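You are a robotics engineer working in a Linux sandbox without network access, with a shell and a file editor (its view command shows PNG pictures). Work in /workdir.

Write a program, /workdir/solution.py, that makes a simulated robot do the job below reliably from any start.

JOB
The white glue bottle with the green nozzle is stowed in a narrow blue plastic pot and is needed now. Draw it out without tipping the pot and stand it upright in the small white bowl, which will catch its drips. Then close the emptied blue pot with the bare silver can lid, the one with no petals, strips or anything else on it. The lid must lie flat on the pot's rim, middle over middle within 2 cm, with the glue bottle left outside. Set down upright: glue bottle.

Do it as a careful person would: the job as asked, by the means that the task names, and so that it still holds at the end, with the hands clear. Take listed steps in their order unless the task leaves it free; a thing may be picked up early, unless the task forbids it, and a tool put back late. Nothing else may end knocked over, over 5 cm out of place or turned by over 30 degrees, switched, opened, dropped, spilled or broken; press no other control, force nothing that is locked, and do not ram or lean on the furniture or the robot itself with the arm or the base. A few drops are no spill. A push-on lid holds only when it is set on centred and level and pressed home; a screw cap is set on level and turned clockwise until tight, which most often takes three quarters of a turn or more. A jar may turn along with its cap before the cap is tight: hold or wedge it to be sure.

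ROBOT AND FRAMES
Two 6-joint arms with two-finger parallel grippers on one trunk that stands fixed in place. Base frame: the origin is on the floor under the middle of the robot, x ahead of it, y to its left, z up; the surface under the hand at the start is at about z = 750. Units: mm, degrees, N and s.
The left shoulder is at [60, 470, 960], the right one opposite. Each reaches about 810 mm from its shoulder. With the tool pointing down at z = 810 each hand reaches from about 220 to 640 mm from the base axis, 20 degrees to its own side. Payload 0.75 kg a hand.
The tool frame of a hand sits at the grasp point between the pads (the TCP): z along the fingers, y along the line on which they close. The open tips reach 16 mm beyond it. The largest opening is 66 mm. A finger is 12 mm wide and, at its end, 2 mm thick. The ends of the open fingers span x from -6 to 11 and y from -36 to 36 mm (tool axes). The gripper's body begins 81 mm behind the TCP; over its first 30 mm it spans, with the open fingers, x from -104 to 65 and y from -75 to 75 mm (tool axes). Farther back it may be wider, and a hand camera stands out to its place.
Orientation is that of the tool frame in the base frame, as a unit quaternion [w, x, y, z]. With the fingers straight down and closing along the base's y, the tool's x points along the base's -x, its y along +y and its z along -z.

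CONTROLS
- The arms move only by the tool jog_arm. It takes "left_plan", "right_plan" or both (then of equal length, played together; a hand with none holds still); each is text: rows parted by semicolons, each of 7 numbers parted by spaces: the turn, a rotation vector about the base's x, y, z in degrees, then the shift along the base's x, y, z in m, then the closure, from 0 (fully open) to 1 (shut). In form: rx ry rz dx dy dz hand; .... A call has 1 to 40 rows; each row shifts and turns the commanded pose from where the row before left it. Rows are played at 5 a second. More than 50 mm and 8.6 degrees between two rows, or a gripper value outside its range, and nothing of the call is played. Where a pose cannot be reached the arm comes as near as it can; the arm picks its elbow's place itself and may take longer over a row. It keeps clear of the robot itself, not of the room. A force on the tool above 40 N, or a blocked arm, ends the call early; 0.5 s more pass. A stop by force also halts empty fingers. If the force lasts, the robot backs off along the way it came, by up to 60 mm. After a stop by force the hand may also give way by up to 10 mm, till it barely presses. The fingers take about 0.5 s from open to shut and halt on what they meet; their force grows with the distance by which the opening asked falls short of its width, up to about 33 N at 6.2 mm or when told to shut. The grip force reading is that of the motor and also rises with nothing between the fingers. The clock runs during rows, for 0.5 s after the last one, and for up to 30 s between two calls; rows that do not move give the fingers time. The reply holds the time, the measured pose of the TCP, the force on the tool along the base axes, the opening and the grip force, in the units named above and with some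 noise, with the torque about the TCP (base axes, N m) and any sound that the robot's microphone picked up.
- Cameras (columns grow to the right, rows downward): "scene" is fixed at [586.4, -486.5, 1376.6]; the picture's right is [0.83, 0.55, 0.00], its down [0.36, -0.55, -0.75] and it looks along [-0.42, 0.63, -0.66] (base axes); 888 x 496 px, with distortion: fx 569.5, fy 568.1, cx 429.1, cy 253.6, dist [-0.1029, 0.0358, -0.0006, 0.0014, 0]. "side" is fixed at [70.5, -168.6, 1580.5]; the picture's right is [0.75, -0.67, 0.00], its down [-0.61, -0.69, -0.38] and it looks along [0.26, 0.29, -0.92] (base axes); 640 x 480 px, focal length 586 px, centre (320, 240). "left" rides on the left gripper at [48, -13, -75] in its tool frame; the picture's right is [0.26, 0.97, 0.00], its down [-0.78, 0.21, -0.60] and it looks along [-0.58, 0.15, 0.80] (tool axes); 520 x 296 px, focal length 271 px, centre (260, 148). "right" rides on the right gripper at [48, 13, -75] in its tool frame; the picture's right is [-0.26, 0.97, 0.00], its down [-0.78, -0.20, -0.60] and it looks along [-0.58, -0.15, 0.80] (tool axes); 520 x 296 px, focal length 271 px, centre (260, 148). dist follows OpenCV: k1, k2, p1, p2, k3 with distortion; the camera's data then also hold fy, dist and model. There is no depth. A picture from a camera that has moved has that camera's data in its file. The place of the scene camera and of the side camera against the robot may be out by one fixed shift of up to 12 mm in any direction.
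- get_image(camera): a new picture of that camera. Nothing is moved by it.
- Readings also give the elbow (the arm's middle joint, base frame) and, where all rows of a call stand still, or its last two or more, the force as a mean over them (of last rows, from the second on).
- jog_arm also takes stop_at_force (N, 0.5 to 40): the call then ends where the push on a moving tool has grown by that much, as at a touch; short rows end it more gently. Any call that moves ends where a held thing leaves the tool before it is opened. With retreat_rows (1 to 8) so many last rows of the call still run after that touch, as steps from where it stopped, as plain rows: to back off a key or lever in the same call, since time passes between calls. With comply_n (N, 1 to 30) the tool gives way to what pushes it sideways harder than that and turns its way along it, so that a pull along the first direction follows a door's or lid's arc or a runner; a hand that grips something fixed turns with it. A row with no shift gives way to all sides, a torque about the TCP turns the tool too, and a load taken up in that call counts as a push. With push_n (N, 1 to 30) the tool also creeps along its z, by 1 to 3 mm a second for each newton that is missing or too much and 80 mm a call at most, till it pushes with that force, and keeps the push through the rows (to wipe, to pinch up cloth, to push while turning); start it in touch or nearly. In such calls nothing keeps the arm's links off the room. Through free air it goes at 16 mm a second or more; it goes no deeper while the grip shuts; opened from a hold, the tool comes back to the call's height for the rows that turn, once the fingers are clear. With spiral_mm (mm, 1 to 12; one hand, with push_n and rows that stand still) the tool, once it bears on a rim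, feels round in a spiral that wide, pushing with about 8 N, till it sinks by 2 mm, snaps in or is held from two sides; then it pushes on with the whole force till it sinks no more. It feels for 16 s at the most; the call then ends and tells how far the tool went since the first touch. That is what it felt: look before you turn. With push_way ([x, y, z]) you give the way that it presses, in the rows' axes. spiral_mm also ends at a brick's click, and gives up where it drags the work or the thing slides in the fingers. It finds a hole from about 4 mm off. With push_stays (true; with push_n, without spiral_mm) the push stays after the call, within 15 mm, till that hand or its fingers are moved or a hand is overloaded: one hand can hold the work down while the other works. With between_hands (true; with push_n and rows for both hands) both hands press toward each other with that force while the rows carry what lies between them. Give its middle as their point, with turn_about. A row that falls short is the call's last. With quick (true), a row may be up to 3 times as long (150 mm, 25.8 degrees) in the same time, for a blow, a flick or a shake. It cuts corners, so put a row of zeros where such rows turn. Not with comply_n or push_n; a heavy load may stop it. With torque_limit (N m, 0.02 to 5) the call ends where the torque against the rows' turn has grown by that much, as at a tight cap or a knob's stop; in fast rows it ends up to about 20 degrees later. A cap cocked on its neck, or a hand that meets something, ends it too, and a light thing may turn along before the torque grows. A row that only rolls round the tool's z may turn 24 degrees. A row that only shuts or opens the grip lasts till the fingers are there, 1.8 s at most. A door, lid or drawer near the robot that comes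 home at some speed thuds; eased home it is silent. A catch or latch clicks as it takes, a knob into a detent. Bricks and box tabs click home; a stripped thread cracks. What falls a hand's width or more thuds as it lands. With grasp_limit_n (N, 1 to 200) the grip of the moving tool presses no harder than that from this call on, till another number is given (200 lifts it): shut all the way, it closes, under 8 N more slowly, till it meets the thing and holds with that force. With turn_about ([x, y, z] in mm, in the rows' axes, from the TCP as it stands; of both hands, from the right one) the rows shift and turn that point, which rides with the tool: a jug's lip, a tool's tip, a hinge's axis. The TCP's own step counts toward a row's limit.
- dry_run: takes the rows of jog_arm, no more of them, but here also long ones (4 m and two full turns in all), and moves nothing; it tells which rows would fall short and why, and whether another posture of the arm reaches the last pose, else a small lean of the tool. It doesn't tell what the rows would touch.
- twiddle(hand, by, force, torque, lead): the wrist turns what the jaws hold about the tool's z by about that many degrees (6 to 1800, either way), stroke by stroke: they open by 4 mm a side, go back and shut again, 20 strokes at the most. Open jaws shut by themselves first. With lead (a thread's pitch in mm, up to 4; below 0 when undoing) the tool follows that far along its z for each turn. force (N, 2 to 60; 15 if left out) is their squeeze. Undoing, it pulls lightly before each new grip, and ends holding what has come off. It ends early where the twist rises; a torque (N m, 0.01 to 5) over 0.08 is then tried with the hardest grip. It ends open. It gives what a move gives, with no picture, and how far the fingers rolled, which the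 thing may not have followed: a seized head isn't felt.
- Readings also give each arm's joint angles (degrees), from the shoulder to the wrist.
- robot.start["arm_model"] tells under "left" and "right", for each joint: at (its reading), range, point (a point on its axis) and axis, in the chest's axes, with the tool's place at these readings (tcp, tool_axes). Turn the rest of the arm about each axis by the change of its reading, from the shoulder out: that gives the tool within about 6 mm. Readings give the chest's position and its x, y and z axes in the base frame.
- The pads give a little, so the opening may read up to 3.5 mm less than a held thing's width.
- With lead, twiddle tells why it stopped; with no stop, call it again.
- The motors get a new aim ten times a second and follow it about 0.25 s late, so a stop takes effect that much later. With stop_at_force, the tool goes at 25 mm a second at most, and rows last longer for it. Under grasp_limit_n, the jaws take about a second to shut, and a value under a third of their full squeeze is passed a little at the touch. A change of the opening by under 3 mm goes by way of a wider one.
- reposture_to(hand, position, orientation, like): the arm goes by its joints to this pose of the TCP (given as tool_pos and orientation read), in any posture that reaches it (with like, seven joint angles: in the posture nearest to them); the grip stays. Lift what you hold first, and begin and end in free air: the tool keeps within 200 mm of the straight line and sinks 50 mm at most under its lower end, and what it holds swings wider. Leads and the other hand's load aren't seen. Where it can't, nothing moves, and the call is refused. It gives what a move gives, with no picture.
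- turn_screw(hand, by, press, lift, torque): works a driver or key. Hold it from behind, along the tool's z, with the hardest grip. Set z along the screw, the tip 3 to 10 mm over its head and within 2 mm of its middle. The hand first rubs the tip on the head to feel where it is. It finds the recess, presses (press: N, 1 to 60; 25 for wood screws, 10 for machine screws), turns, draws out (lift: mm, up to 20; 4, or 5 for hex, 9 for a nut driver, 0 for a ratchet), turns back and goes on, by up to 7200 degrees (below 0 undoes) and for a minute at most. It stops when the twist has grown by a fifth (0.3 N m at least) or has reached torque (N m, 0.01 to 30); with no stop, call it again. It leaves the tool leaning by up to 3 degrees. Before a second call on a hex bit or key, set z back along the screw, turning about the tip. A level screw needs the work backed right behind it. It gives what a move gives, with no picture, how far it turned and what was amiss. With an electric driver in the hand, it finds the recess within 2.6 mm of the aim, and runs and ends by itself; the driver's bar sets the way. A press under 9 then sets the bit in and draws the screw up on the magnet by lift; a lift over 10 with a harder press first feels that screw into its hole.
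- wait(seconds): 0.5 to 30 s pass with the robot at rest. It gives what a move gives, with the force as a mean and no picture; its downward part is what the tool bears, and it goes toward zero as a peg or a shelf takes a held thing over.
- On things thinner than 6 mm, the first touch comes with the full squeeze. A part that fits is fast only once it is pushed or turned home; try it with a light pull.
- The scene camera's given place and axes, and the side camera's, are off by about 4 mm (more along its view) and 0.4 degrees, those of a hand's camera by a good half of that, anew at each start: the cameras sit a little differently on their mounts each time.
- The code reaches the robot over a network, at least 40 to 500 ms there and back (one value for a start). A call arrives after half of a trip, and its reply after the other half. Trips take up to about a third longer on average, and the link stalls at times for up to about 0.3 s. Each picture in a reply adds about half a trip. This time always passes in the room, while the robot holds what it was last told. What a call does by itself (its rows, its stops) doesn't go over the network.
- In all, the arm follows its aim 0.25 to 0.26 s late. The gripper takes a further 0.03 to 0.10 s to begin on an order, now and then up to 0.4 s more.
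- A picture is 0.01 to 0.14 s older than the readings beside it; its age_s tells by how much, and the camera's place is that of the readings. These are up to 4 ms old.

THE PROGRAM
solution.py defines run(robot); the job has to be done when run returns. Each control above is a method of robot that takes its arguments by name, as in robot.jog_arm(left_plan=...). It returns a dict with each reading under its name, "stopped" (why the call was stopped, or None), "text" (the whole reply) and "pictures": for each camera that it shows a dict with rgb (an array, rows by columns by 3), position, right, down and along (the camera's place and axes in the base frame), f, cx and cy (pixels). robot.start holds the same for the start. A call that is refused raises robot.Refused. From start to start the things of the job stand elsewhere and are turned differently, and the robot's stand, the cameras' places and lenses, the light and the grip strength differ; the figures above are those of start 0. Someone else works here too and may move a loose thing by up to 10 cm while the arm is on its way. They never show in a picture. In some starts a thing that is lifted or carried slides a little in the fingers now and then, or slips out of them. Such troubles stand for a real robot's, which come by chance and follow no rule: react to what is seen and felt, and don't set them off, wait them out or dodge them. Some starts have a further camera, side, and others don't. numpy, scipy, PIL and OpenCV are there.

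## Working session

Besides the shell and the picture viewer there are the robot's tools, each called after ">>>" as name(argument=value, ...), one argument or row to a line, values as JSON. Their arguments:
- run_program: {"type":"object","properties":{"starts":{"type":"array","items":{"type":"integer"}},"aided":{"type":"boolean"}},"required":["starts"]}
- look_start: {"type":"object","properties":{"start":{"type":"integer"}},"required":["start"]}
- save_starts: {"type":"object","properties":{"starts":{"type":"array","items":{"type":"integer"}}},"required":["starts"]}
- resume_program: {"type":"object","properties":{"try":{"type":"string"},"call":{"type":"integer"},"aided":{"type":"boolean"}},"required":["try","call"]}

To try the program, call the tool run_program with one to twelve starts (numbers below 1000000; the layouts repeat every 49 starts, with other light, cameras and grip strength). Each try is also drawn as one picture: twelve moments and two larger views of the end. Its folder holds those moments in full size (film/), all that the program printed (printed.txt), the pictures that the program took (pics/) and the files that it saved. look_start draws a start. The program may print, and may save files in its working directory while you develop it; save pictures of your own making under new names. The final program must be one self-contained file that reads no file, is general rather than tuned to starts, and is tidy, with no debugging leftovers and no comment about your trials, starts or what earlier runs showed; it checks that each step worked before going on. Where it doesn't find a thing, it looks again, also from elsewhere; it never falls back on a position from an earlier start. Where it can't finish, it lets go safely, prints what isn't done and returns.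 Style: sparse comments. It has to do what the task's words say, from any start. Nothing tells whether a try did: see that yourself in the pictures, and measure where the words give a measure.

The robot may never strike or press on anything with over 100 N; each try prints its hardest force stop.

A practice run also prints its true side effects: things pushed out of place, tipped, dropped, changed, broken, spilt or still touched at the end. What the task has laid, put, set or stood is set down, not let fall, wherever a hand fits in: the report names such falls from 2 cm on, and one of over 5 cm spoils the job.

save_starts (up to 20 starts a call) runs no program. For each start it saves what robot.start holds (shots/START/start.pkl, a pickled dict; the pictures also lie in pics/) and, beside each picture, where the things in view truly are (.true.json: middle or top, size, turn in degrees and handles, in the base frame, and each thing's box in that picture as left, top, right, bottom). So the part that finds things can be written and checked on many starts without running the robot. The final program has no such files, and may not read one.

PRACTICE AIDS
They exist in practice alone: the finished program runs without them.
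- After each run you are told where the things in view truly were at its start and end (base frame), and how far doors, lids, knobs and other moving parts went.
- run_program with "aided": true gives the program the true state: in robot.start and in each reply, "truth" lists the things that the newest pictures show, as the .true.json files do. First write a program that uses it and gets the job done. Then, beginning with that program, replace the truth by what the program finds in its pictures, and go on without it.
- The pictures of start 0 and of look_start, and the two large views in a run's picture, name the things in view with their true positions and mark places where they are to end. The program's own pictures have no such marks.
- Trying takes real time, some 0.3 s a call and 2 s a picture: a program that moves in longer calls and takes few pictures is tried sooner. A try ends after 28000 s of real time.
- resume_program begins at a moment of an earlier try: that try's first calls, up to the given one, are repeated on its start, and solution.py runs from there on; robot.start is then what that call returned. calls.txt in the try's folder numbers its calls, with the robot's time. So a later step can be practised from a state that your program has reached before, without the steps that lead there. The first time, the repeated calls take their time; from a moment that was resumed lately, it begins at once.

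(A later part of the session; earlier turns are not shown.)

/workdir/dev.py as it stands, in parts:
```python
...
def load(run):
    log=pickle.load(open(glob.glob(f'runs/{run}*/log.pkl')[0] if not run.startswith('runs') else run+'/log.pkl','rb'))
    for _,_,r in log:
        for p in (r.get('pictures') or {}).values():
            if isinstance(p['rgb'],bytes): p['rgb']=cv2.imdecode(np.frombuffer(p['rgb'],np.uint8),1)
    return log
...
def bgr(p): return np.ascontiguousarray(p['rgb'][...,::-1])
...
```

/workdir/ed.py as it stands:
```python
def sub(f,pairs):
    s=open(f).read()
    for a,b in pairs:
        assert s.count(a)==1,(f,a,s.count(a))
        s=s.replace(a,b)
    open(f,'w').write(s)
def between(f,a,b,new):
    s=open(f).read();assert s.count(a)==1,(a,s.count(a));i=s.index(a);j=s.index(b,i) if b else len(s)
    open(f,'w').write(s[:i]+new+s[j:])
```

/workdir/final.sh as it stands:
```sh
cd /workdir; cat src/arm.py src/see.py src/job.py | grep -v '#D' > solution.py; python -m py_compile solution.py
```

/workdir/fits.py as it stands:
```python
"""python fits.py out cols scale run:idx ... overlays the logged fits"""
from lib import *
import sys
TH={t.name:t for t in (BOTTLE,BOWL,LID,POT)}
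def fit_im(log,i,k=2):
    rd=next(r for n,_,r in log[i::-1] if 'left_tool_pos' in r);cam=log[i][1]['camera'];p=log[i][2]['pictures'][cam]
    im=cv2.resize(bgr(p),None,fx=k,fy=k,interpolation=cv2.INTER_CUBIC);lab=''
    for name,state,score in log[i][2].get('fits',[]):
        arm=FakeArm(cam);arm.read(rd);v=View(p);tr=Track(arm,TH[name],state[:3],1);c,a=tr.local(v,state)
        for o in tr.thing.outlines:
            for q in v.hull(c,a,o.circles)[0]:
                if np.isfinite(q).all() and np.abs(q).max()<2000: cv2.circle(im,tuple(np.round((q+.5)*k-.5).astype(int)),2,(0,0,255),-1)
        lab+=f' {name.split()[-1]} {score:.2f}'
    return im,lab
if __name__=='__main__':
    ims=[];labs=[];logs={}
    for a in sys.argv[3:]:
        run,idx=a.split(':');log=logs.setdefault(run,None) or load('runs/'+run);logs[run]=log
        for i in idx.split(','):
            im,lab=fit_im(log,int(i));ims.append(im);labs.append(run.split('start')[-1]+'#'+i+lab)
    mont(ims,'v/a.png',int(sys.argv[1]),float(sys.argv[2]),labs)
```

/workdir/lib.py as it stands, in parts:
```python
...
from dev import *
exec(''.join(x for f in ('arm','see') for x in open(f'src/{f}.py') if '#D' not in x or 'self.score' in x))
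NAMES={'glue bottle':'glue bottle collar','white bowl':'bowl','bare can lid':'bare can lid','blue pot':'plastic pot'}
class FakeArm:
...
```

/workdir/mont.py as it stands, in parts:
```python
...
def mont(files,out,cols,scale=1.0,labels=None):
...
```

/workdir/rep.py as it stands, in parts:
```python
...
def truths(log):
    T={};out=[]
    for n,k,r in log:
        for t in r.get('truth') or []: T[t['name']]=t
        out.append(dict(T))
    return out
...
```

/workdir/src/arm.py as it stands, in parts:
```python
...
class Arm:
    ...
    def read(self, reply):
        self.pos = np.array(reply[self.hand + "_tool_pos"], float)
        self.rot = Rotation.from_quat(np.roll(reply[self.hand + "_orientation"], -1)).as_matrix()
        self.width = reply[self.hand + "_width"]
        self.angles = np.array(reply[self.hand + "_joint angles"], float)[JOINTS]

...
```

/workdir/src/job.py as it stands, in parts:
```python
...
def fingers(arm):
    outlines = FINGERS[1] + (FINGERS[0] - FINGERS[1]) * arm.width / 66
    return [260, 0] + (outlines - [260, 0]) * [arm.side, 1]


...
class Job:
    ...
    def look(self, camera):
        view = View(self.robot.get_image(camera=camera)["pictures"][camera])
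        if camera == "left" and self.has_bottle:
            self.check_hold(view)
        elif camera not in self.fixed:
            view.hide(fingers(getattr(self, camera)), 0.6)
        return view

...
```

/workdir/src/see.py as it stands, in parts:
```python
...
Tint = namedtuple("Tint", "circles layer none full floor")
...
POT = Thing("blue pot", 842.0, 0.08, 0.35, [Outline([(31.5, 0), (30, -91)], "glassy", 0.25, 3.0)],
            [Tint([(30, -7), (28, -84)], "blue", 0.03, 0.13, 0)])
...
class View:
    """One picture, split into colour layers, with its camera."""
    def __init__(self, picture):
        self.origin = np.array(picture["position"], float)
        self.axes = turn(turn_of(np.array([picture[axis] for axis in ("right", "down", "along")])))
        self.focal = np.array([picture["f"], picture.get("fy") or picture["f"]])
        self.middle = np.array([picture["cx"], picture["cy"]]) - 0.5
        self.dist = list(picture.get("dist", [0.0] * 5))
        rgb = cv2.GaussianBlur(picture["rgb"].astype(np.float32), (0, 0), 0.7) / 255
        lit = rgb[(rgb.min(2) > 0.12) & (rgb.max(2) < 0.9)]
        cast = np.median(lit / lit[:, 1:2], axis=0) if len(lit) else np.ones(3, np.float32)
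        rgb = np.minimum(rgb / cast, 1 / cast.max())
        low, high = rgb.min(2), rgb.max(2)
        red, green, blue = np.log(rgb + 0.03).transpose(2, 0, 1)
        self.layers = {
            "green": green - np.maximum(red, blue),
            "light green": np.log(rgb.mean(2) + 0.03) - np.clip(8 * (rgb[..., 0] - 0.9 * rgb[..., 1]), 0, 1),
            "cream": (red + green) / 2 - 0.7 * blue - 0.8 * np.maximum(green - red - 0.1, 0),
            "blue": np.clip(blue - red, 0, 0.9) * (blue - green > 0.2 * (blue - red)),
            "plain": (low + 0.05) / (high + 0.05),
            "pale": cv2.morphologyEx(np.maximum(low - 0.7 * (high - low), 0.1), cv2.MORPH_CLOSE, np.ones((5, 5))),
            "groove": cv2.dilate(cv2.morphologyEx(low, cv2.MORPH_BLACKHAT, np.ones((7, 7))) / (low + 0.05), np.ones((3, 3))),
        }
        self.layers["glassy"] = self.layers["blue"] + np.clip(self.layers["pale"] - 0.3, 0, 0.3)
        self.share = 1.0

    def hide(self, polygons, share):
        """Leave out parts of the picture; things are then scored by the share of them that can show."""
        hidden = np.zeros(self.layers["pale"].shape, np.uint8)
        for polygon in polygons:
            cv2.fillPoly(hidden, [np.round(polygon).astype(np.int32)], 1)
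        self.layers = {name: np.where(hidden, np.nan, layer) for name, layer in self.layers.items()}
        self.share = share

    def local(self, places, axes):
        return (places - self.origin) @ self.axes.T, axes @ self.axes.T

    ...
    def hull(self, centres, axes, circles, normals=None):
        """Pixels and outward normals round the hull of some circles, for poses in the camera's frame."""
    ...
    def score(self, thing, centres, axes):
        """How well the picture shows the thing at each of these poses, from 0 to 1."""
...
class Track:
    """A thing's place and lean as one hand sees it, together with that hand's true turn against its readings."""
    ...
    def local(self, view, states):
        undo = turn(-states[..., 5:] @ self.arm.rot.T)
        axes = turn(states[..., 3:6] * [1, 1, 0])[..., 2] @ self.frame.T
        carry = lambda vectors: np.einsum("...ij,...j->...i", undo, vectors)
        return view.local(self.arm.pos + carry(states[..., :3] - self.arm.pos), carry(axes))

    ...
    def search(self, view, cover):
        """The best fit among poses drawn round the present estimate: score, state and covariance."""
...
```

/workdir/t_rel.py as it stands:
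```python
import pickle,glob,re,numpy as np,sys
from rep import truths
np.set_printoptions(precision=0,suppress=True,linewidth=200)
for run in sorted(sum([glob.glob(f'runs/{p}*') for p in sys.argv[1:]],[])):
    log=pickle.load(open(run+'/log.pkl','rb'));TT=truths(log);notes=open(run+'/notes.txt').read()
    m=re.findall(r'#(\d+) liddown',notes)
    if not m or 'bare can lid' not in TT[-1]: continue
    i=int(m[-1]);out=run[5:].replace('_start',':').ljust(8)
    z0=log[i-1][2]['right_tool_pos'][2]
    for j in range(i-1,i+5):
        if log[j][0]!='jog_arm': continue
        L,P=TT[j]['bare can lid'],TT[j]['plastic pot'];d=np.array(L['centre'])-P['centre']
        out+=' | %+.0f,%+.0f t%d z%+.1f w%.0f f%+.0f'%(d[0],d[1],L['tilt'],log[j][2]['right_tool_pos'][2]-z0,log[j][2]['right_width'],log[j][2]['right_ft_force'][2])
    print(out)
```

>>> run_program(
  starts=[108,111,34,113,114,115],
  aided=true,
)

```text
start 108: the program ran to its end; ended at 278 s after 135 calls; force stops 0; side effects: none; picture: runs/029_start108/film.png
truly, at the start (base frame, mm): glue bottle middle [520.0, -10.0, 812.0], turned -90.0 degrees; bead bowl top [318.0, -13.0, 757.0], turned 10.0 degrees; bare can lid middle [430.0, -210.0, 836.0], turned -90.0 degrees; plastic pot middle [520.0, -10.0, 796.0], turned -90.0 degrees; bead jar middle [430.0, -210.0, 792.0], turned -90.0 degrees; glue nozzle middle [520.0, -10.0, 883.0], turned to 180.0 degrees (shut 0.0, open 180.0); glue bottle collar middle [520.0, -10.0, 865.0], turned -90.0 degrees; bowl middle [318.0, -13.0, 769.0], turned 10.0 degrees; paper sheet middle [633.0, -149.0, 750.0]; paper sheet middle [620.0, -320.0, 751.0]; can lid with two petals middle [709.0, -219.0, 791.0], turned -90.0 degrees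; paper rose middle [716.0, -54.0, 801.0], turned -90.0 degrees; paper petal middle [744.0, -194.0, 801.0]; hot glue stick middle [581.0, 338.0, 884.0], slid to 0.0 (shut 0.0, open 44.0); paper petal middle [753.0, -216.0, 802.0]; paper rose middle [651.0, 70.0, 802.0], turned -90.0 degrees
truly, at the end (base frame, mm): glue bottle middle [317.0, -15.0, 815.0], turned -107.0 degrees; bead bowl top [318.0, -14.0, 757.0], turned 11.0 degrees; bare can lid middle [521.0, -16.0, 843.0], turned -65.0 degrees; plastic pot middle [521.0, -15.0, 796.0], turned -89.0 degrees; glue nozzle middle [317.0, -15.0, 886.0], turned to 180.0 degrees (shut 0.0, open 180.0); glue bottle collar middle [317.0, -15.0, 868.0], turned -107.0 degrees; bowl middle [318.0, -14.0, 769.0], turned 11.0 degrees; bead jar middle [430.0, -210.0, 792.0], turned -90.0 degrees; paper sheet middle [633.0, -149.0, 750.0]; paper rose middle [716.0, -54.0, 801.0], turned -90.0 degrees; paper rose middle [651.0, 70.0, 802.0], turned -90.0 degrees; can lid with two petals middle [709.0, -219.0, 791.0], turned -90.0 degrees; pencil middle [747.0, -90.0, 793.0], turned 68.0 degrees; paper petal middle [744.0, -194.0, 801.0]; tassel stand middle [722.0, 67.0, 838.0], turned -90.0 degrees; paper petal middle [753.0, -216.0, 802.0]
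truly, parts that move: glue nozzle turns from 0 (shut) to 180 (open) degrees: 180 at the start, 180 to 180 on the way, 180 at the end; hot glue stick slides from 0 (shut) to 44 (open) mm: 0 at the start, 0 to 0 on the way, 0 at the end; glue gun switch slides from 0 (shut) to 12 (open) mm: 0 at the start, 0 to 0 on the way, 0 at the end; glue gun trigger slides from 0 (shut) to 10 (open) mm: -0 at the start, -0 to -0 on the way, -0 at the end

start 111: the program ran to its end; ended at 281 s after 125 calls; force stops 0; side effects: none; picture: runs/029_start111/film.png
truly, at the start (base frame, mm): glue bottle middle [470.0, 40.0, 812.0], turned -90.0 degrees; bead bowl top [258.0, -10.0, 757.0], turned 99.0 degrees; bare can lid middle [380.0, -160.0, 836.0], turned -90.0 degrees; plastic pot middle [470.0, 40.0, 796.0], turned -90.0 degrees; glue nozzle middle [470.0, 40.0, 883.0], turned to 180.0 degrees (shut 0.0, open 180.0); glue bottle collar middle [470.0, 40.0, 865.0], turned -90.0 degrees; bead jar middle [380.0, -160.0, 792.0], turned -90.0 degrees; bowl middle [258.0, -10.0, 769.0], turned 99.0 degrees; paper rose middle [601.0, 120.0, 802.0], turned -90.0 degrees; paper sheet middle [570.0, -270.0, 751.0]; paper sheet middle [583.0, -99.0, 750.0]; paper scrap middle [624.0, 150.0, 790.0]; hot glue stick middle [531.0, 388.0, 884.0], slid to 0.0 (shut 0.0, open 44.0); can lid with two petals middle [659.0, -169.0, 791.0], turned -90.0 degrees; paper scrap middle [642.0, 125.0, 790.0]; tassel stand middle [672.0, 117.0, 838.0], turned -90.0 degrees
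truly, at the end (base frame, mm): glue bottle middle [267.0, -13.0, 815.0], turned -105.0 degrees; bead bowl top [259.0, -11.0, 757.0], turned 99.0 degrees; bare can lid middle [474.0, 34.0, 843.0], turned -65.0 degrees; plastic pot middle [471.0, 41.0, 796.0], turned -90.0 degrees; glue nozzle middle [267.0, -13.0, 886.0], turned to 180.0 degrees (shut 0.0, open 180.0); glue bottle collar middle [267.0, -13.0, 868.0], turned -105.0 degrees; bowl middle [259.0, -11.0, 769.0], turned 99.0 degrees; bead jar middle [380.0, -160.0, 792.0], turned -90.0 degrees; paper rose middle [666.0, -4.0, 801.0], turned -90.0 degrees; paper sheet middle [583.0, -99.0, 750.0]; paper rose middle [601.0, 120.0, 802.0], turned -90.0 degrees; pencil middle [697.0, -40.0, 793.0], turned 68.0 degrees; can lid with two petals middle [659.0, -169.0, 791.0], turned -90.0 degrees; paper petal middle [694.0, -144.0, 801.0]; tassel stand middle [672.0, 117.0, 838.0], turned -90.0 degrees; paper scrap middle [642.0, 125.0, 790.0]
truly, parts that move: glue nozzle turns from 0 (shut) to 180 (open) degrees: 180 at the start, 180 to 180 on the way, 180 at the end; hot glue stick slides from 0 (shut) to 44 (open) mm: 0 at the start, 0 to 0 on the way, 0 at the end; glue gun switch slides from 0 (shut) to 12 (open) mm: 0 at the start, 0 to 0 on the way, 0 at the end; glue gun trigger slides from 0 (shut) to 10 (open) mm: -0 at the start, -0 to -0 on the way, -0 at the end

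start 34: the program ran to its end; ended at 241 s after 111 calls; force stops 0; side effects: none; picture: runs/029_start34/film.png
truly, at the start (base frame, mm): glue bottle middle [470.0, -10.0, 812.0], turned -90.0 degrees; bead bowl top [356.0, -78.0, 757.0], turned -51.0 degrees; bare can lid middle [380.0, -210.0, 836.0], turned -90.0 degrees; plastic pot middle [470.0, -10.0, 796.0], turned -90.0 degrees; glue nozzle middle [470.0, -10.0, 883.0], turned to 180.0 degrees (shut 0.0, open 180.0); glue bottle collar middle [470.0, -10.0, 865.0], turned -90.0 degrees; bead jar middle [380.0, -210.0, 792.0], turned -90.0 degrees; bowl middle [356.0, -78.0, 769.0], turned -51.0 degrees; hot glue stick middle [531.0, 338.0, 884.0], slid to 0.0 (shut 0.0, open 44.0); paper rose middle [601.0, 70.0, 802.0], turned -90.0 degrees; paper sheet middle [570.0, -320.0, 751.0]; glue gun switch middle [571.0, 345.0, 907.0], slid to 0.0 (shut 0.0, open 12.0); paper scrap middle [624.0, 100.0, 790.0]; paper scrap middle [642.0, 75.0, 790.0]; paper sheet middle [583.0, -149.0, 750.0]; tassel stand middle [672.0, 67.0, 838.0], turned -90.0 degrees
truly, at the end (base frame, mm): glue bottle middle [355.0, -81.0, 815.0], turned -105.0 degrees; bead bowl top [356.0, -79.0, 757.0], turned -51.0 degrees; bare can lid middle [471.0, -15.0, 843.0], turned -67.0 degrees; plastic pot middle [471.0, -10.0, 796.0], turned -90.0 degrees; glue nozzle middle [355.0, -81.0, 886.0], turned to 180.0 degrees (shut 0.0, open 180.0); glue bottle collar middle [355.0, -81.0, 868.0], turned -105.0 degrees; bowl middle [356.0, -79.0, 769.0], turned -51.0 degrees; bead jar middle [380.0, -210.0, 792.0], turned -90.0 degrees; paper sheet middle [583.0, -149.0, 750.0]; paper rose middle [666.0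, -54.0, 801.0], turned -90.0 degrees; paper rose middle [601.0, 70.0, 802.0], turned -90.0 degrees; pencil middle [697.0, -90.0, 793.0], turned 68.0 degrees; can lid with two petals middle [659.0, -219.0, 791.0], turned -90.0 degrees; tassel stand middle [672.0, 67.0, 838.0], turned -90.0 degrees; paper petal middle [694.0, -194.0, 801.0]; paper scrap middle [642.0, 75.0, 790.0]
truly, parts that move: glue nozzle turns from 0 (shut) to 180 (open) degrees: 180 at the start, 180 to 180 on the way, 180 at the end; hot glue stick slides from 0 (shut) to 44 (open) mm: 0 at the start, 0 to 0 on the way, 0 at the end; glue gun switch slides from 0 (shut) to 12 (open) mm: 0 at the start, 0 to 0 on the way, 0 at the end; glue gun trigger slides from 0 (shut) to 10 (open) mm: -0 at the start, -0 to -0 on the way, -0 at the end

start 113: the program ran to its end; ended at 258 s after 125 calls; force stops 0; side effects: none; picture: runs/029_start113/film.png
truly, at the start (base frame, mm): glue bottle middle [470.0, 40.0, 812.0], turned -90.0 degrees; bead bowl top [227.0, 196.0, 757.0], turned -99.0 degrees; bare can lid middle [380.0, -160.0, 836.0], turned -90.0 degrees; plastic pot middle [470.0, 40.0, 796.0], turned -90.0 degrees; glue nozzle middle [470.0, 40.0, 883.0], turned to 180.0 degrees (shut 0.0, open 180.0); glue bottle collar middle [470.0, 40.0, 865.0], turned -90.0 degrees; bowl middle [227.0, 196.0, 769.0], turned -99.0 degrees; hot glue stick middle [531.0, 388.0, 884.0], slid to 0.0 (shut 0.0, open 44.0); glue gun switch middle [570.0, 395.0, 907.0], slid to 0.0 (shut 0.0, open 12.0); paper sheet middle [570.0, -270.0, 751.0]; can lid middle [725.0, -365.0, 791.0], turned -90.0 degrees; paper rose middle [601.0, 120.0, 802.0], turned -90.0 degrees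; glue gun middle [621.0, 404.0, 838.0], turned 10.0 degrees; paper strip middle [734.0, -323.0, 795.0]; paper strip middle [732.0, -318.0, 793.0]; paper strip middle [735.0, -320.0, 795.0]
truly, at the end (base frame, mm): glue bottle middle [225.0, 194.0, 815.0], turned -101.0 degrees; bare can lid middle [472.0, 33.0, 843.0], turned -64.0 degrees; plastic pot middle [472.0, 40.0, 796.0], turned -89.0 degrees; glue nozzle middle [225.0, 195.0, 886.0], turned to 180.0 degrees (shut 0.0, open 180.0); glue bottle collar middle [225.0, 195.0, 868.0], turned -101.0 degrees; bowl middle [227.0, 196.0, 769.0], turned -99.0 degrees; bead jar middle [380.0, -160.0, 792.0], turned -90.0 degrees; paper sheet middle [583.0, -99.0, 750.0]; paper rose middle [666.0, -4.0, 801.0], turned -90.0 degrees; paper rose middle [601.0, 120.0, 802.0], turned -90.0 degrees; can lid with two petals middle [660.0, -169.0, 791.0], turned -90.0 degrees; pencil middle [697.0, -40.0, 793.0], turned 68.0 degrees; paper petal middle [694.0, -144.0, 801.0]; tassel stand middle [672.0, 117.0, 838.0], turned -90.0 degrees; paper petal middle [703.0, -166.0, 802.0]; paper scrap middle [642.0, 125.0, 790.0]
truly, parts that move: glue nozzle turns from 0 (shut) to 180 (open) degrees: 180 at the start, 180 to 180 on the way, 180 at the end; hot glue stick slides from 0 (shut) to 44 (open) mm: 0 at the start, 0 to 0 on the way, 0 at the end; glue gun switch slides from 0 (shut) to 12 (open) mm: 0 at the start, 0 to 0 on the way, 0 at the end; glue gun trigger slides from 0 (shut) to 10 (open) mm: -0 at the start, -0 to -0 on the way, -0 at the end

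start 114: the program ran to its end; ended at 315 s after 124 calls; force stops 0; side effects: none; picture: runs/029_start114/film.png
truly, at the start (base frame, mm): glue bottle middle [470.0, -10.0, 812.0], turned -90.0 degrees; bead bowl top [273.0, -5.0, 757.0], turned -116.0 degrees; bare can lid middle [380.0, -210.0, 836.0], turned -90.0 degrees; plastic pot middle [470.0, -10.0, 796.0], turned -90.0 degrees; glue nozzle middle [470.0, -10.0, 883.0], turned to 180.0 degrees (shut 0.0, open 180.0); glue bottle collar middle [470.0, -10.0, 865.0], turned -90.0 degrees; bead jar middle [380.0, -210.0, 792.0], turned -90.0 degrees; bowl middle [273.0, -5.0, 769.0], turned -116.0 degrees; paper sheet middle [570.0, -320.0, 751.0]; hot glue stick middle [531.0, 338.0, 884.0], slid to 0.0 (shut 0.0, open 44.0); can lid with two petals middle [659.0, -219.0, 791.0], turned -90.0 degrees; ruler middle [685.0, -304.0, 791.0], turned -121.0 degrees; glue gun switch middle [571.0, 345.0, 907.0], slid to 0.0 (shut 0.0, open 12.0); paper sheet middle [583.0, -149.0, 750.0]; paper rose middle [601.0, 70.0, 802.0], turned -90.0 degrees; paper strip middle [707.0, -330.0, 792.0]
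truly, at the end (base frame, mm): glue bottle middle [273.0, -9.0, 815.0], turned -108.0 degrees; bare can lid middle [473.0, -18.0, 843.0], turned -65.0 degrees; plastic pot middle [471.0, -10.0, 796.0], turned -91.0 degrees; glue nozzle middle [273.0, -9.0, 886.0], turned to 180.0 degrees (shut 0.0, open 180.0); glue bottle collar middle [273.0, -9.0, 868.0], turned -108.0 degrees; bowl middle [273.0, -6.0, 769.0], turned -115.0 degrees; bead jar middle [380.0, -210.0, 792.0], turned -90.0 degrees; paper sheet middle [583.0, -149.0, 750.0]; paper rose middle [666.0, -54.0, 801.0], turned -90.0 degrees; paper rose middle [601.0, 70.0, 802.0], turned -90.0 degrees; can lid with two petals middle [659.0, -219.0, 791.0], turned -90.0 degrees; pencil middle [697.0, -90.0, 793.0], turned 68.0 degrees; paper petal middle [694.0, -194.0, 801.0]; tassel stand middle [672.0, 67.0, 838.0], turned -90.0 degrees; paper petal middle [703.0, -216.0, 802.0]; paper scrap middle [642.0, 75.0, 790.0]
truly, parts that move: glue nozzle turns from 0 (shut) to 180 (open) degrees: 180 at the start, 180 to 180 on the way, 180 at the end; hot glue stick slides from 0 (shut) to 44 (open) mm: 0 at the start, 0 to 0 on the way, 0 at the end; glue gun switch slides from 0 (shut) to 12 (open) mm: 0 at the start, 0 to 0 on the way, 0 at the end; glue gun trigger slides from 0 (shut) to 10 (open) mm: -0 at the start, -0 to -0 on the way, -0 at the end

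start 115: the program ran to its end; ended at 242 s after 113 calls; force stops 0; side effects: none; picture: runs/029_start115/film.png
truly, at the start (base frame, mm): glue bottle middle [470.0, -10.0, 812.0], turned -90.0 degrees; bead bowl top [231.0, -90.0, 757.0], turned -145.0 degrees; bare can lid middle [380.0, -210.0, 836.0], turned -90.0 degrees; plastic pot middle [470.0, -10.0, 796.0], turned -90.0 degrees; glue nozzle middle [470.0, -10.0, 883.0], turned to 180.0 degrees (shut 0.0, open 180.0); glue bottle collar middle [470.0, -10.0, 865.0], turned -90.0 degrees; bowl middle [231.0, -90.0, 769.0], turned -145.0 degrees; paper rose middle [601.0, 70.0, 802.0], turned -90.0 degrees; bead jar middle [380.0, -210.0, 792.0], turned -90.0 degrees; paper sheet middle [570.0, -320.0, 751.0]; paper scrap middle [624.0, 100.0, 790.0]; paper scrap middle [642.0, 75.0, 790.0]; tassel stand middle [672.0, 67.0, 838.0], turned -90.0 degrees; ruler middle [685.0, -304.0, 791.0], turned -121.0 degrees; can lid middle [725.0, -415.0, 791.0], turned -90.0 degrees; paper strip middle [707.0, -329.0, 792.0]
truly, at the end (base frame, mm): glue bottle middle [233.0, -92.0, 815.0], turned -117.0 degrees; bare can lid middle [471.0, -18.0, 843.0], turned -66.0 degrees; plastic pot middle [471.0, -10.0, 796.0], turned -90.0 degrees; glue nozzle middle [233.0, -92.0, 886.0], turned to 180.0 degrees (shut 0.0, open 180.0); glue bottle collar middle [233.0, -92.0, 868.0], turned -117.0 degrees; bowl middle [231.0, -90.0, 769.0], turned -145.0 degrees; bead jar middle [380.0, -210.0, 792.0], turned -90.0 degrees; paper sheet middle [583.0, -149.0, 750.0]; paper rose middle [666.0, -54.0, 801.0], turned -90.0 degrees; paper rose middle [601.0, 70.0, 802.0], turned -90.0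 degrees; can lid with two petals middle [660.0, -219.0, 791.0], turned -90.0 degrees; pencil middle [697.0, -90.0, 793.0], turned 68.0 degrees; paper petal middle [694.0, -194.0, 801.0]; tassel stand middle [672.0, 67.0, 838.0], turned -90.0 degrees; paper petal middle [703.0, -216.0, 802.0]; paper scrap middle [722.0, -123.0, 790.0]
truly, parts that move: glue nozzle turns from 0 (shut) to 180 (open) degrees: 180 at the start, 180 to 180 on the way, 180 at the end; glue gun trigger slides from 0 (shut) to 10 (open) mm: -0 at the start, -0 to -0 on the way, -0 at the end
```

```bash
cd /workdir && python rep.py 029; python t_rel.py 029; awk '/lifted/{f=1} /stands/{if(f) exit} f' runs/029_start111/notes.txt | cut -c1-120
```

```text
 34 t1 foot(-1,0) plan(32,100,4,100) ld(0,-4) END bot(-1,-2,46)t0 lid(0,-5,47)t0 | lbowl.81 lbottle.38 rlid.65 lpot.47 llid.62
108 t1 foot(-1,-1) plan(32,100,10,100) ld(0,-1) ld(0,0) END bot(-1,-1,46)t0 lid(0,-1,47)t0 pot:5mm,1deg,t0 | lbowl.82 lbottle.47 rlid.78 lpot.57 llid.80
111 t1 foot(1,-2) plan(36,100,4,100) ld(2,-1) ld(3,-7) END bot(8,-2,46)t0 lid(3,-7,47)t0 | lbowl.93 lbottle.48 rlid.79 lpot.27 llid.74
113 t2 foot(-1,-1) plan(36,100,4,100) ld(2,-4) ld(0,-7) END bot(-2,-2,46)t0 lid(0,-7,47)t0 | lbowl.82 lbottle.53 rlid.81 lpot.58 llid.74
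114 t1 foot(0,-3) plan(36,100,4,100) ld(3,-3) ld(2,-8) END bot(0,-3,46)t0 lid(2,-8,47)t0 | lbowl.82 lbottle.48 rlid.79 lpot.68 llid.76
115 t1 foot(2,-2) plan(36,100,4,100) ld(0,-8) END bot(2,-2,46)t0 lid(0,-8,47)t0 | lbowl.86 lbottle.59 rlid.79 lpot.76 llid.83
029:108  | +0,+0 t1 z+0.0 w1 f+1 | +0,-1 t0 z+0.0 w13 f-0 | +0,-1 t0 z+0.2 w33 f+2 | +0,-1 t0 z-2.4 w33 f-12 | +0,-1 t0 z+126.2 w33 f-9
029:111  | +3,-7 t0 z+0.0 w1 f+2 | +3,-7 t0 z+0.5 w14 f+2 | +3,-7 t0 z+0.9 w33 f+1 | +3,-7 t0 z-0.1 w33 f-13 | +3,-7 t0 z+128.2 w33 f-8
029:113  | +0,-7 t3 z+0.0 w1 f-0 | +0,-7 t0 z+0.2 w13 f+1 | +0,-7 t0 z+0.6 w33 f+1 | +0,-7 t0 z+0.3 w33 f-12 | +0,-7 t0 z+132.0 w33 f-8
029:114  | +2,-8 t0 z+0.0 w1 f-2 | +2,-8 t0 z+0.3 w13 f+0 | +2,-8 t0 z+0.4 w33 f+1 | +2,-8 t0 z-2.0 w33 f-11 | +2,-8 t0 z+124.7 w33 f-8
029:115  | +0,-8 t3 z+0.0 w0 f-4 | +0,-8 t0 z+0.2 w14 f-3 | +0,-8 t0 z+0.2 w33 f-2 | +0,-8 t0 z-2.6 w33 f-12 | +0,-8 t0 z+128.7 w33 f-8
029:34   | +0,-4 t3 z+0.0 w1 f+0 | +0,-5 t0 z-0.6 w13 f-3 | +0,-5 t0 z-0.7 w32 f-2 | +0,-5 t0 z-2.0 w32 f-10 | +0,-5 t0 z+128.6 w32 f-8
#25 lifted 25.7
#26   see left glue bottle 0.75 [464.3  41.  989.9   0.1  -0.6  -1.2   1.6   0.6] way 0
#26   hold [-53.2   0.5  89.1]
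#27       TRUE glue bottle [273.0, -80.0, 939.0] tilt 1 yaw -108.0
#28   see left glue bottle 0.79 [271.  -78.8 988.5  -0.3  -0.   -1.2   1.6   0.6] way 0
#28   hold [-52.7   0.6  89. ]
#28   see left white bowl 0.83 [253.9  -7.8 786.6   0.    0.   -0.4   0.7   1.5] way 0
#29       TRUE glue bottle [257.0, -10.0, 925.0] tilt 1 yaw -106.0
#30       TRUE glue bottle [257.0, -10.0, 838.0] tilt 1 yaw -106.0
#31   see left glue bottle 0.68 [254.6  -5.7 887.2   0.2  -0.9  -0.4   0.7   1.5] way 0
#31   hold [-51.8   0.8  89.2]
#31   see left white bowl 0.95 [255.1  -6.4 785.5   0.    0.   -0.5   1.1   1.8] way 126
#31   miss [-0.3 -1.   0.8]
#32       TRUE glue bottle [257.0, -10.0, 835.0] tilt 1 yaw -106.0
#33       TRUE glue bottle [257.0, -11.0, 833.0] tilt 1 yaw -106.0
#34       TRUE glue bottle [257.0, -8.0, 827.0] tilt 1 yaw -106.0
#36       TRUE glue bottle [257.0, -10.0, 825.0] tilt 1 yaw -106.0
#37       TRUE glue bottle [258.0, -11.0, 822.0] tilt 1 yaw -106.0
#38       TRUE glue bottle [258.0, -9.0, 820.0] tilt 1 yaw -106.0
#39       TRUE glue bottle [257.0, -10.0, 817.0] tilt 1 yaw -106.0
#40       TRUE glue bottle [257.0, -10.0, 815.0] tilt 1 yaw -106.0
#42       TRUE glue bottle [258.0, -12.0, 815.0] tilt 0 yaw -106.0
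#44   see left glue bottle 0.65 [255.3  -8.4 864.1  -0.2  -1.7  -0.5   1.1   1.8] way 0
#44   hold [-53.9   1.1  88.3]
#44 down [  0.7  -2.  -32.4]
#45       TRUE glue bottle [264.0, -12.0, 816.0] tilt 4 yaw -106.0
#46       TRUE glue bottle [267.0, -13.0, 815.0] tilt 1 yaw -105.0
#50   see left glue bottle 0.48 [263.2 -11.  846.8  -0.   -0.   -0.8   1.1   1.5] way 0
#52   see left glue bottle 0.68 [261.9 -12.2 852.2   0.   -0.   -1.5   1.9   1.2] way 54
#52   see left white bowl 0.94 [257.8  -9.8 782.   -0.    0.    0.1   1.6   2.3] way 0
```

```bash
cd /workdir && grep "blue pot" runs/029_start111/notes.txt | cut -c1-110; cat > t_rel2.py <<'E'
import pickle,glob,re,numpy as np,sys
from rep import truths
for run in sorted(sum([glob.glob(f'runs/{p}*') for p in sys.argv[1:]],[])):
    log=pickle.load(open(run+'/log.pkl','rb'));TT=truths(log);notes=open(run+'/notes.txt').read()
    m=re.findall(r'#(\d+) down',notes)
    if not m or 'glue bottle' not in TT[-1]: continue
    i=int(m[-1]);out=run[5:].replace('_start',':').ljust(8)
    p0=np.array(log[i-1][2]['left_tool_pos']);c0=np.array(TT[i]['glue bottle collar']['centre'])
    for j in range(i-1,i+4):
        if log[j][0]!='jog_arm': continue
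        r=log[j][2];d=np.array(TT[j]['glue bottle collar']['centre'])-c0;h=np.array(r['left_tool_pos'])-p0
        out+=' | c%+.0f,%+.0f t%d h%+.0f,%+.0f,%+.0f w%.0f'%(d[0],d[1],TT[j]['glue bottle']['tilt'],*h,r['left_width'])
    print(out.replace('+0,','0,').replace('-0,','0,'))
E
python t_rel2.py 028 029
```

```text
#57 survey blue pot [466.  36. 842.] 0.53
#61   see left blue pot 0.62 [467.4  43.1 843.5   0.    0.    0.5   1.8   2.9] way 0
#63   see left blue pot 0.27 [464.9  45.4 845.7  -0.    0.    0.1   1.4   3.6] way 138
#65   see left blue pot 0.51 [464.5  45.3 845.7  -0.    0.   -0.1   1.7   3.3] way 73
#80   see left blue pot 0.32 [464.2  45.8 846.1  -0.    0.   -0.2   1.6   3.2] way 0
#119   see left blue pot 0.88 [464.1  46.6 846.9  -0.    0.   -0.4   1.6   3.1] way 0
028:101  | c0,+0 t0 h0,0,+0 w26 | c+2,+2 t4 h0,0,+0 w33 | c+8,+2 t0 h0,0,-0 w43 | c+6,+3 t0 h0,0,+128 w43
028:105  | c0,+0 t1 h0,0,+0 w26 | c-1,+0 t0 h0,+1,-4 w33 | c-1,+0 t0 h-1,+1,-5 w43 | c-1,+0 t0 h-2,0,+135 w43
028:107  | c0,+0 t1 h0,0,+0 w26 | c0,+1 t0 h0,0,+0 w33 | c0,+1 t0 h0,0,+0 w42 | c0,+1 t0 h0,-1,+124 w42
028:108  | c0,+0 t2 h0,0,+0 w27 | c+2,+3 t0 h-1,+2,-7 w33 | c+2,+3 t0 h-1,+3,-9 w43 | c+2,+3 t0 h0,+4,+128 w43
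028:110  | c0,+0 t1 h0,0,+0 w26 | c-1,+0 t0 h0,0,+0 w34 | c-1,+0 t0 h0,0,+0 w44 | c-1,+0 t0 h0,0,+125 w44
028:111  | c0,+0 t2 h0,0,+0 w25 | c+1,-4 t0 h0,+2,-5 w33 | c+1,-4 t0 h0,+3,-6 w43 | c+1,-4 t0 h0,+2,+128 w43
028:112  | c0,+0 t2 h0,0,+0 w26 | c-4,-1 t0 h-1,+2,-5 w33 | c-4,-1 t0 h-1,+2,-5 w43 | c-4,-1 t0 h-1,+2,+137 w43
028:48   | c0,+0 t0 h0,0,+0 w26 | c0,+0 t0 h0,-1,+1 w33 | c0,+0 t0 h-1,-1,+1 w43 | c0,+0 t0 h0,0,+123 w43
029:108  | c0,+0 t1 h0,0,+0 w27 | c+2,+2 t0 h0,0,+0 w33 | c+2,+2 t0 h0,-1,+1 w43 | c+2,+2 t0 h+2,-1,+128 w43
029:111  | c0,+0 t0 h0,0,+0 w26 | c+1,+1 t4 h0,0,+0 w32 | c+7,-2 t1 h0,0,+0 w42 | c+8,-1 t0 h0,-1,+129 w42
029:113  | c0,+0 t1 h0,0,+0 w27 | c-1,+2 t0 h0,+1,-1 w33 | c-1,+2 t0 h+1,0,+0 w43 | c-1,+2 t0 h+3,-1,+128 w43
029:114  | c-1,+0 t1 h0,0,+0 w26 | c0,+0 t0 h0,0,+0 w33 | c0,+0 t0 h+2,0,+0 w43 | c0,+0 t0 h+3,-1,+124 w43
029:115  | c0,+0 t0 h0,0,+0 w27 | c0,+0 t0 h-1,-2,+1 w33 | c0,+0 t0 h-1,-2,+1 w43 | c0,+0 t0 h-1,-2,+125 w43
029:34   | c0,+0 t0 h0,0,+0 w26 | c0,+0 t0 h0,0,-0 w33 | c0,+0 t0 h0,0,-0 w43 | c0,+0 t0 h0,0,+133 w43
```

```bash
cd /workdir && python fits.py 2 0.7 029_start111:61,63,65,80; cat runs/02[0-9]_*/notes.txt | grep "see left blue pot" | awk '{print $6}' | sort -n | head -24 | tr '\n' ' '; cat runs/02[0-9]_*/notes.txt | grep -c "see left blue pot"
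```

```text
0.18 0.19 0.20 0.20 0.21 0.21 0.22 0.27 0.31 0.32 0.32 0.38 0.38 0.38 0.42 0.42 0.42 0.43 0.43 0.44 0.44 0.45 0.45 0.46 215
```

View /workdir/v/a.png

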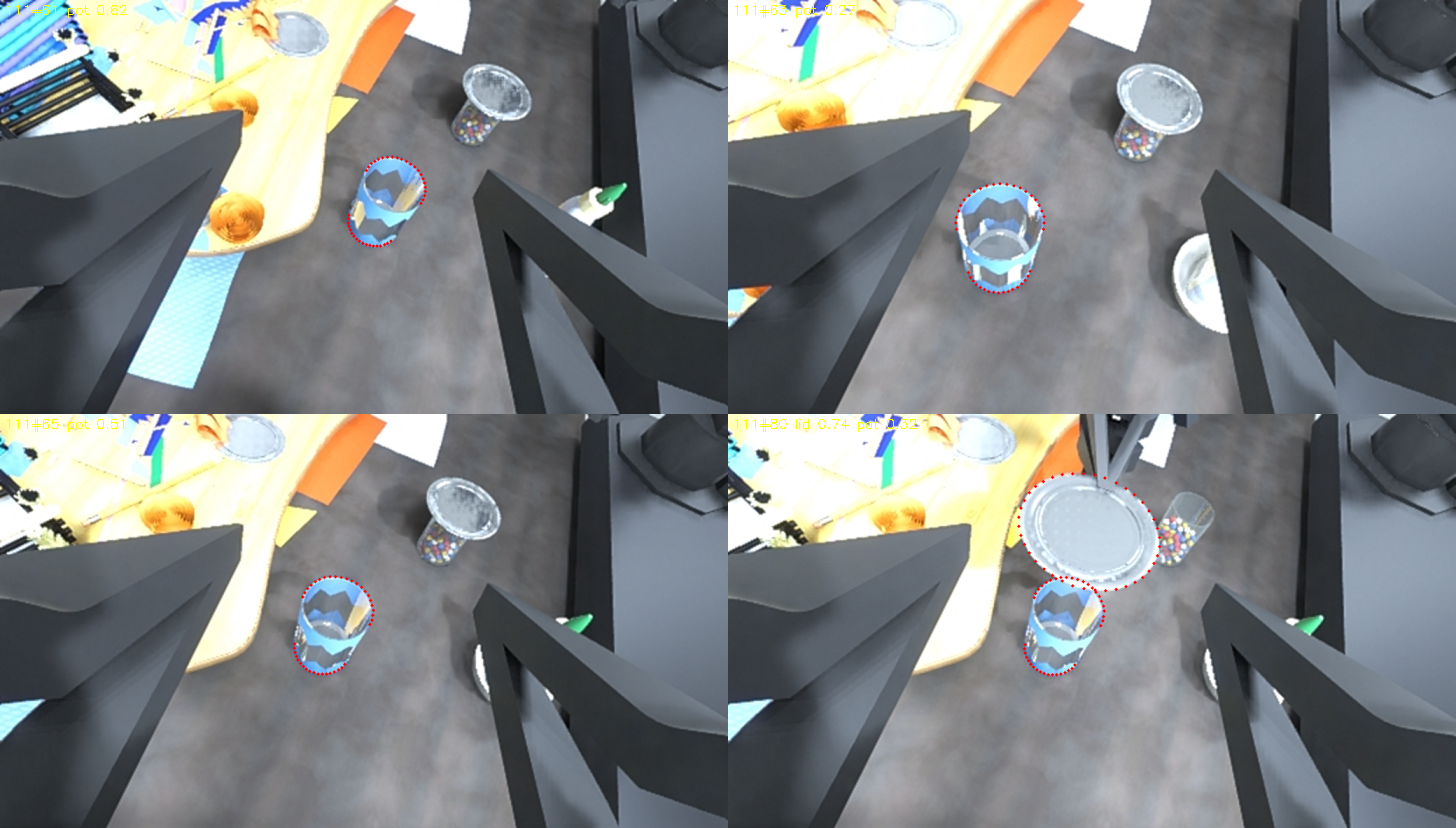

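```bash
cd /workdir && cat > t_pot.py <<'E'
from lib import *
import glob,pickle
rows=[]
for run in sorted(glob.glob('runs/02[2-57-9]_*')):
    log=load(run)
    for i,(n,k,r) in enumerate(log):
        f=[x for x in r.get('fits',[]) if x[0]=='blue pot']
        if not f: continue
        rd=next(r for n,_,r in log[i::-1] if 'left_tool_pos' in r)
        lid=[x for x in r['fits'] if x[0]=='bare can lid']
        rows.append((run[5:],i,r['pictures']['left'],{k:v for k,v in rd.items() if k.startswith('left')},f[0][1],f[0][2],lid[0][1] if lid else None))
pickle.dump(rows,open('potfits.pkl','wb'))
E
python t_pot.py; cat > t_pot2.py <<'E'
from lib import *
import pickle
rows=pickle.load(open('potfits.pkl','rb'))
V={'now':POT,
 'top':POT._replace(tints=[Tint([(30,-7)],'blue',.03,.13,0)]),
 'floor':POT._replace(tints=[Tint([(30,-7)],'blue',.03,.13,0),Tint([(28,-84)],'blue',.03,.13,.6)]),
 'edge':POT._replace(tints=[]),
 'edge.15':POT._replace(tints=[],outlines=[POT.outlines[0]._replace(step=.15)]),
 'now.15':POT._replace(outlines=[POT.outlines[0]._replace(step=.15)]),
}
out=[];off=[]
for run,i,p,rd,st,sc,lid in rows:
    arm=FakeArm('left');arm.read(rd);arm.width=rd['left_width'];arm.side=1
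    v=View(p);v.hide(fingers(arm),.6);t=Track(arm,POT,st[:3],1)
    if lid is not None: v.hide([v.hull(*t.local(v,lid),[(52,0)])[0]],.35)
    out.append([v.score(T,*t.local(v,st[None]))[0] for T in V.values()])
    if sc<.4: print(run,i,'%.2f'%sc,np.round(out[-1],2))
    S=st+np.pad(np.array([[x,y] for x in range(-120,121,6) for y in range(-120,121,6) if np.hypot(x,y)>25]),[(0,0),(0,6)])
    off.append([v.score(T,*t.local(v,S)).max() for T in V.values()])
print(list(V),len(out));print(np.percentile(out,[0,3,10,50],0).round(2));print('off');print(np.percentile(off,[50,90,97,100],0).round(2))
E
python t_pot2.py
```

```text
022_start30 210 0.31 [0.3 0.2 0.2 0.6 0.8 0.4]
023_start29 78 0.21 [0.2 0.2 0.1 0.3 0.4 0.2]
023_start29 84 0.21 [0.2 0.1 0.1 0.3 0.4 0.2]
023_start29 86 0.19 [0.2 0.1 0.1 0.3 0.3 0.2]
023_start29 92 0.20 [0.2 0.3 0.2 0.3 0.3 0.2]
023_start29 98 0.18 [0.2 0.1 0.1 0.3 0.4 0.2]
023_start29 104 0.20 [0.2 0.1 0.1 0.3 0.4 0.2]
029_start111 63 0.27 [0.3 0.2 0.2 0.6 0.7 0.3]
029_start111 80 0.32 [0.3 0.4 0.3 0.7 0.8 0.4]
['now', 'top', 'floor', 'edge', 'edge.15', 'now.15'] 166
[[0.2 0.  0.  0.3 0.3 0.2]
 [0.2 0.  0.  0.3 0.4 0.2]
 [0.5 0.  0.  0.8 0.9 0.5]
 [0.7 0.7 0.6 0.9 1.  0.8]]
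off
[[0.1 0.1 0.1 0.4 0.5 0.1]
 [0.3 0.2 0.2 0.5 0.6 0.4]
 [0.4 0.3 0.2 0.5 0.7 0.5]
 [0.5 0.4 0.3 0.8 0.9 0.6]]
```

```bash
cd /workdir && cat > t_pot3.py <<'E'
from lib import *
import pickle
rows=[r for r in pickle.load(open('potfits.pkl','rb')) if r[0]!='023_start29']
rows.sort(key=lambda r:r[5]);ims=[];labs=[]
for run,i,p,rd,st,sc,lid in rows[:8]:
    arm=FakeArm('left');arm.read(rd);v=View(p);t=Track(arm,POT,st[:3],1)
    c=v.hull(*t.local(v,st),POT.outlines[0].circles)[0].mean(0).astype(int);sl=np.s_[c[1]-50:c[1]+50,c[0]-48:c[0]+48]
    a=bgr(p)[sl];b=np.repeat((v.layers['blue'][sl]*600).clip(0,255).astype(np.uint8)[...,None],3,2)
    ims.append(cv2.resize(np.vstack([a,b]),None,fx=2,fy=2,interpolation=cv2.INTER_CUBIC));labs.append('%s %.2f'%(run[9:],sc))
mont(ims,'v/a.png',8,1,labs)
E
python t_pot3.py
```

```text
(no output)
```

View /workdir/v/a.png

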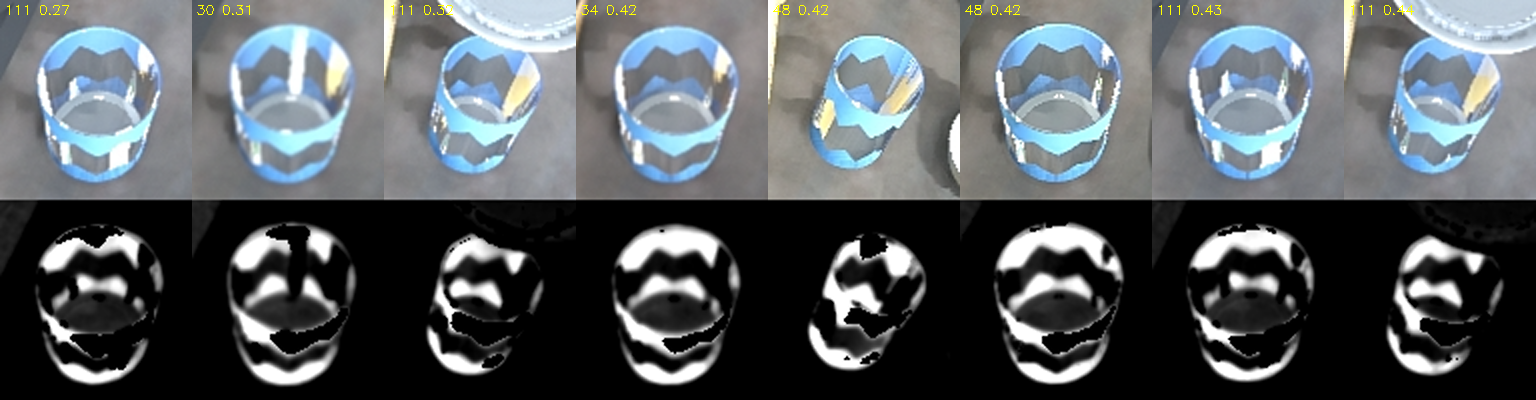

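```bash
cd /workdir && cat > t_pot4.py <<'E'
import pickle,glob,re,sys,numpy as np
import lib
from lib import load,FakeArm,fingers
rows=[r for r in pickle.load(open('potfits.pkl','rb')) if r[0]!='023_start29']
surv=[]
for run in sorted(glob.glob('runs/02[1-57-9]_*')):
    m=re.search(r'#(\d+) survey blue pot',open(run+'/notes.txt').read())
    if not m or '023_start29' in run: continue
    log=load(run);i=int(m[1]);j=i
    while log[j-1][0]=='get_image' and log[j][1]['camera']!='scene': j-=1
    rd=next(r for n,_,r in log[i::-1] if 'left_tool_pos' in r)
    T=[t for _,_,r in log[:i+1] for t in r.get('truth') or [] if t['name']=='plastic pot'][-1]
    surv.append((run[5:],[list(log[k][2]['pictures'].values())[0] for k in range(j,i+1)],{k:v for k,v in rd.items() if k.startswith('left')},T['centre']))
src=''.join(x for f in ('arm','see') for x in open(f'src/{f}.py') if '#D' not in x)
old='(blue - green > 0.2 * (blue - red))'
assert old in src
for name,new in [('now',old),('bright.8','((blue - green > 0.2 * (blue - red)) | (rgb[..., 2] * cast.max() > 0.8))'),('-.1','(blue - green > -0.1 * (blue - red))'),('ramp','(blue - green > (0.2 - np.clip(rgb[..., 1] - 0.5, 0, 0.35)) * (blue - red))')]:
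    G=dict(vars(lib));exec(src.replace(old,new),G);View,Track,POT=G['View'],G['Track'],G['POT']
    on=[];off=[]
    for run,i,p,rd,st,sc,lid in rows:
        arm=FakeArm('left');arm.read(rd);arm.width=rd['left_width'];arm.side=1
        v=View(p);v.hide(fingers(arm),.6);t=Track(arm,POT,st[:3],1)
        if lid is not None: v.hide([v.hull(*t.local(v,lid),[(52,0)])[0]],.35)
        on.append(v.score(POT,*t.local(v,st[None]))[0])
        S=st+np.pad(np.array([[x,y] for x in range(-120,121,6) for y in range(-120,121,6) if np.hypot(x,y)>25]),[(0,0),(0,6)])
        off.append(v.score(POT,*t.local(v,S)).max())
    e=[]
    for run,ps,rd,c in surv[::2]:
        arm=FakeArm('left');arm.read(rd);arm.width=rd['left_width'];arm.side=1
        vs=[View(p) for p in ps];vs[-1].hide(fingers(arm),.6);E=G['pooled'](POT,vs);d=np.linalg.norm(G['AREA']-c[:2],axis=-1)
        e.append((E[d<30].max(),E[d>70].max()))
    e=np.array(e);f=lambda a:' '.join('%.2f'%x for x in a)
    print(name.ljust(9),'on',f(np.percentile(on,[0,3,10,50])),'off',f(np.percentile(off,[50,90,100])),'survey true',f(np.percentile(e[:,0],[0,10,50])),'other',f(np.percentile(e[:,1],[50,100])),'ratio',f(np.percentile(e[:,1]/e[:,0],[50,100])),flush=True)
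E
python t_pot4.py
```

```text
now       on 0.27 0.42 0.51 0.75 off 0.12 0.31 0.46 survey true 0.20 0.39 0.64 other 0.08 0.22 ratio 0.14 0.71
bright.8  on 0.49 0.57 0.63 0.77 off 0.11 0.27 0.46 survey true 0.21 0.43 0.64 other 0.09 0.22 ratio 0.14 0.64
-.1       on 0.47 0.56 0.63 0.77 off 0.11 0.27 0.46 survey true 0.22 0.42 0.68 other 0.10 0.22 ratio 0.16 0.61
ramp      on 0.50 0.56 0.63 0.77 off 0.11 0.27 0.46 survey true 0.21 0.43 0.65 other 0.09 0.22 ratio 0.14 0.64
```

```bash
cd /workdir && python - <<'E'
from ed import *
sub('src/see.py',[('(blue - green > 0.2 * (blue - red))','(green - blue < 0.1 * (blue - red))')])
E
grep -n '"blue":' src/see.py
python - <<'E'
import re,glob,collections
import numpy as np
S=collections.defaultdict(list)
for run in sorted(glob.glob('/workdir/runs/02[14789]_*')):
    L=open(run+'/notes.txt').read().split('\n')
    for a,b in zip(L,L[1:]):
        m=re.match(r'#(\d+) +see (\w+) (.*?) (\d\.\d\d) .*way (\d+)',a)
        if not m: continue
        k=(m[2],m[3],'held' if 'hold' in b else 'first' if m[5]=='0' else 'next')
        S[k].append((float(m[4]),run[-12:].replace('_start',':').strip('/s')+'#'+m[1]))
for k,v in S.items():
    v.sort();print(k,len(v),' '.join('%.2f(%s)'%x for x in v[:5]),'med %.2f'%v[len(v)//2][0])
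E
```

```text
45:            "blue": np.clip(blue - red, 0, 0.9) * (green - blue < 0.1 * (blue - red)),
('left', 'white bowl', 'first') 118 0.63(029:34#27) 0.65(028:107#29) 0.69(021:27#111) 0.73(028:105#28) 0.73(028:110#29) med 0.87
('left', 'white bowl', 'next') 119 0.25(027:108#40) 0.31(024:35#33) 0.44(021:21#32) 0.46(021:28#28) 0.57(027:101#30) med 0.89
('left', 'glue bottle', 'first') 104 0.38(028:48#58) 0.39(028:111#120) 0.44(028:48#131) 0.46(028:111#52) 0.46(028:112#123) med 0.53
('left', 'glue bottle', 'next') 208 0.38(029:34#110) 0.39(024:34#120) 0.39(028:107#53) 0.40(024:34#53) 0.40(028:107#118) med 0.67
('left', 'glue bottle', 'held') 165 0.63(021:22#33) 0.64(028:101#47) 0.64(028:111#31) 0.64(028:48#36) 0.64(028:48#39) med 0.75
('right', 'bare can lid', 'first') 39 0.33(021:28#79) 0.41(021:28#59) 0.41(021:28#65) 0.43(021:28#71) 0.49(021:28#53) med 0.87
('left', 'blue pot', 'first') 101 0.32(029:111#80) 0.42(028:48#69) 0.43(021:25#73) 0.44(028:111#82) 0.45(021:22#99) med 0.78
('left', 'blue pot', 'next') 68 0.22(021:22#70) 0.27(029:111#63) 0.32(021:22#62) 0.38(021:22#78) 0.38(021:22#80) med 0.70
('right', 'bare can lid', 'next') 108 0.47(024:41#67) 0.50(021:22#89) 0.50(021:26#65) 0.52(021:21#73) 0.52(021:3#78) med 0.81
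('left', 'bare can lid', 'first') 187 0.54(028:107#99) 0.58(028:107#83) 0.58(028:107#85) 0.59(024:34#84) 0.60(028:107#109) med 0.81
```

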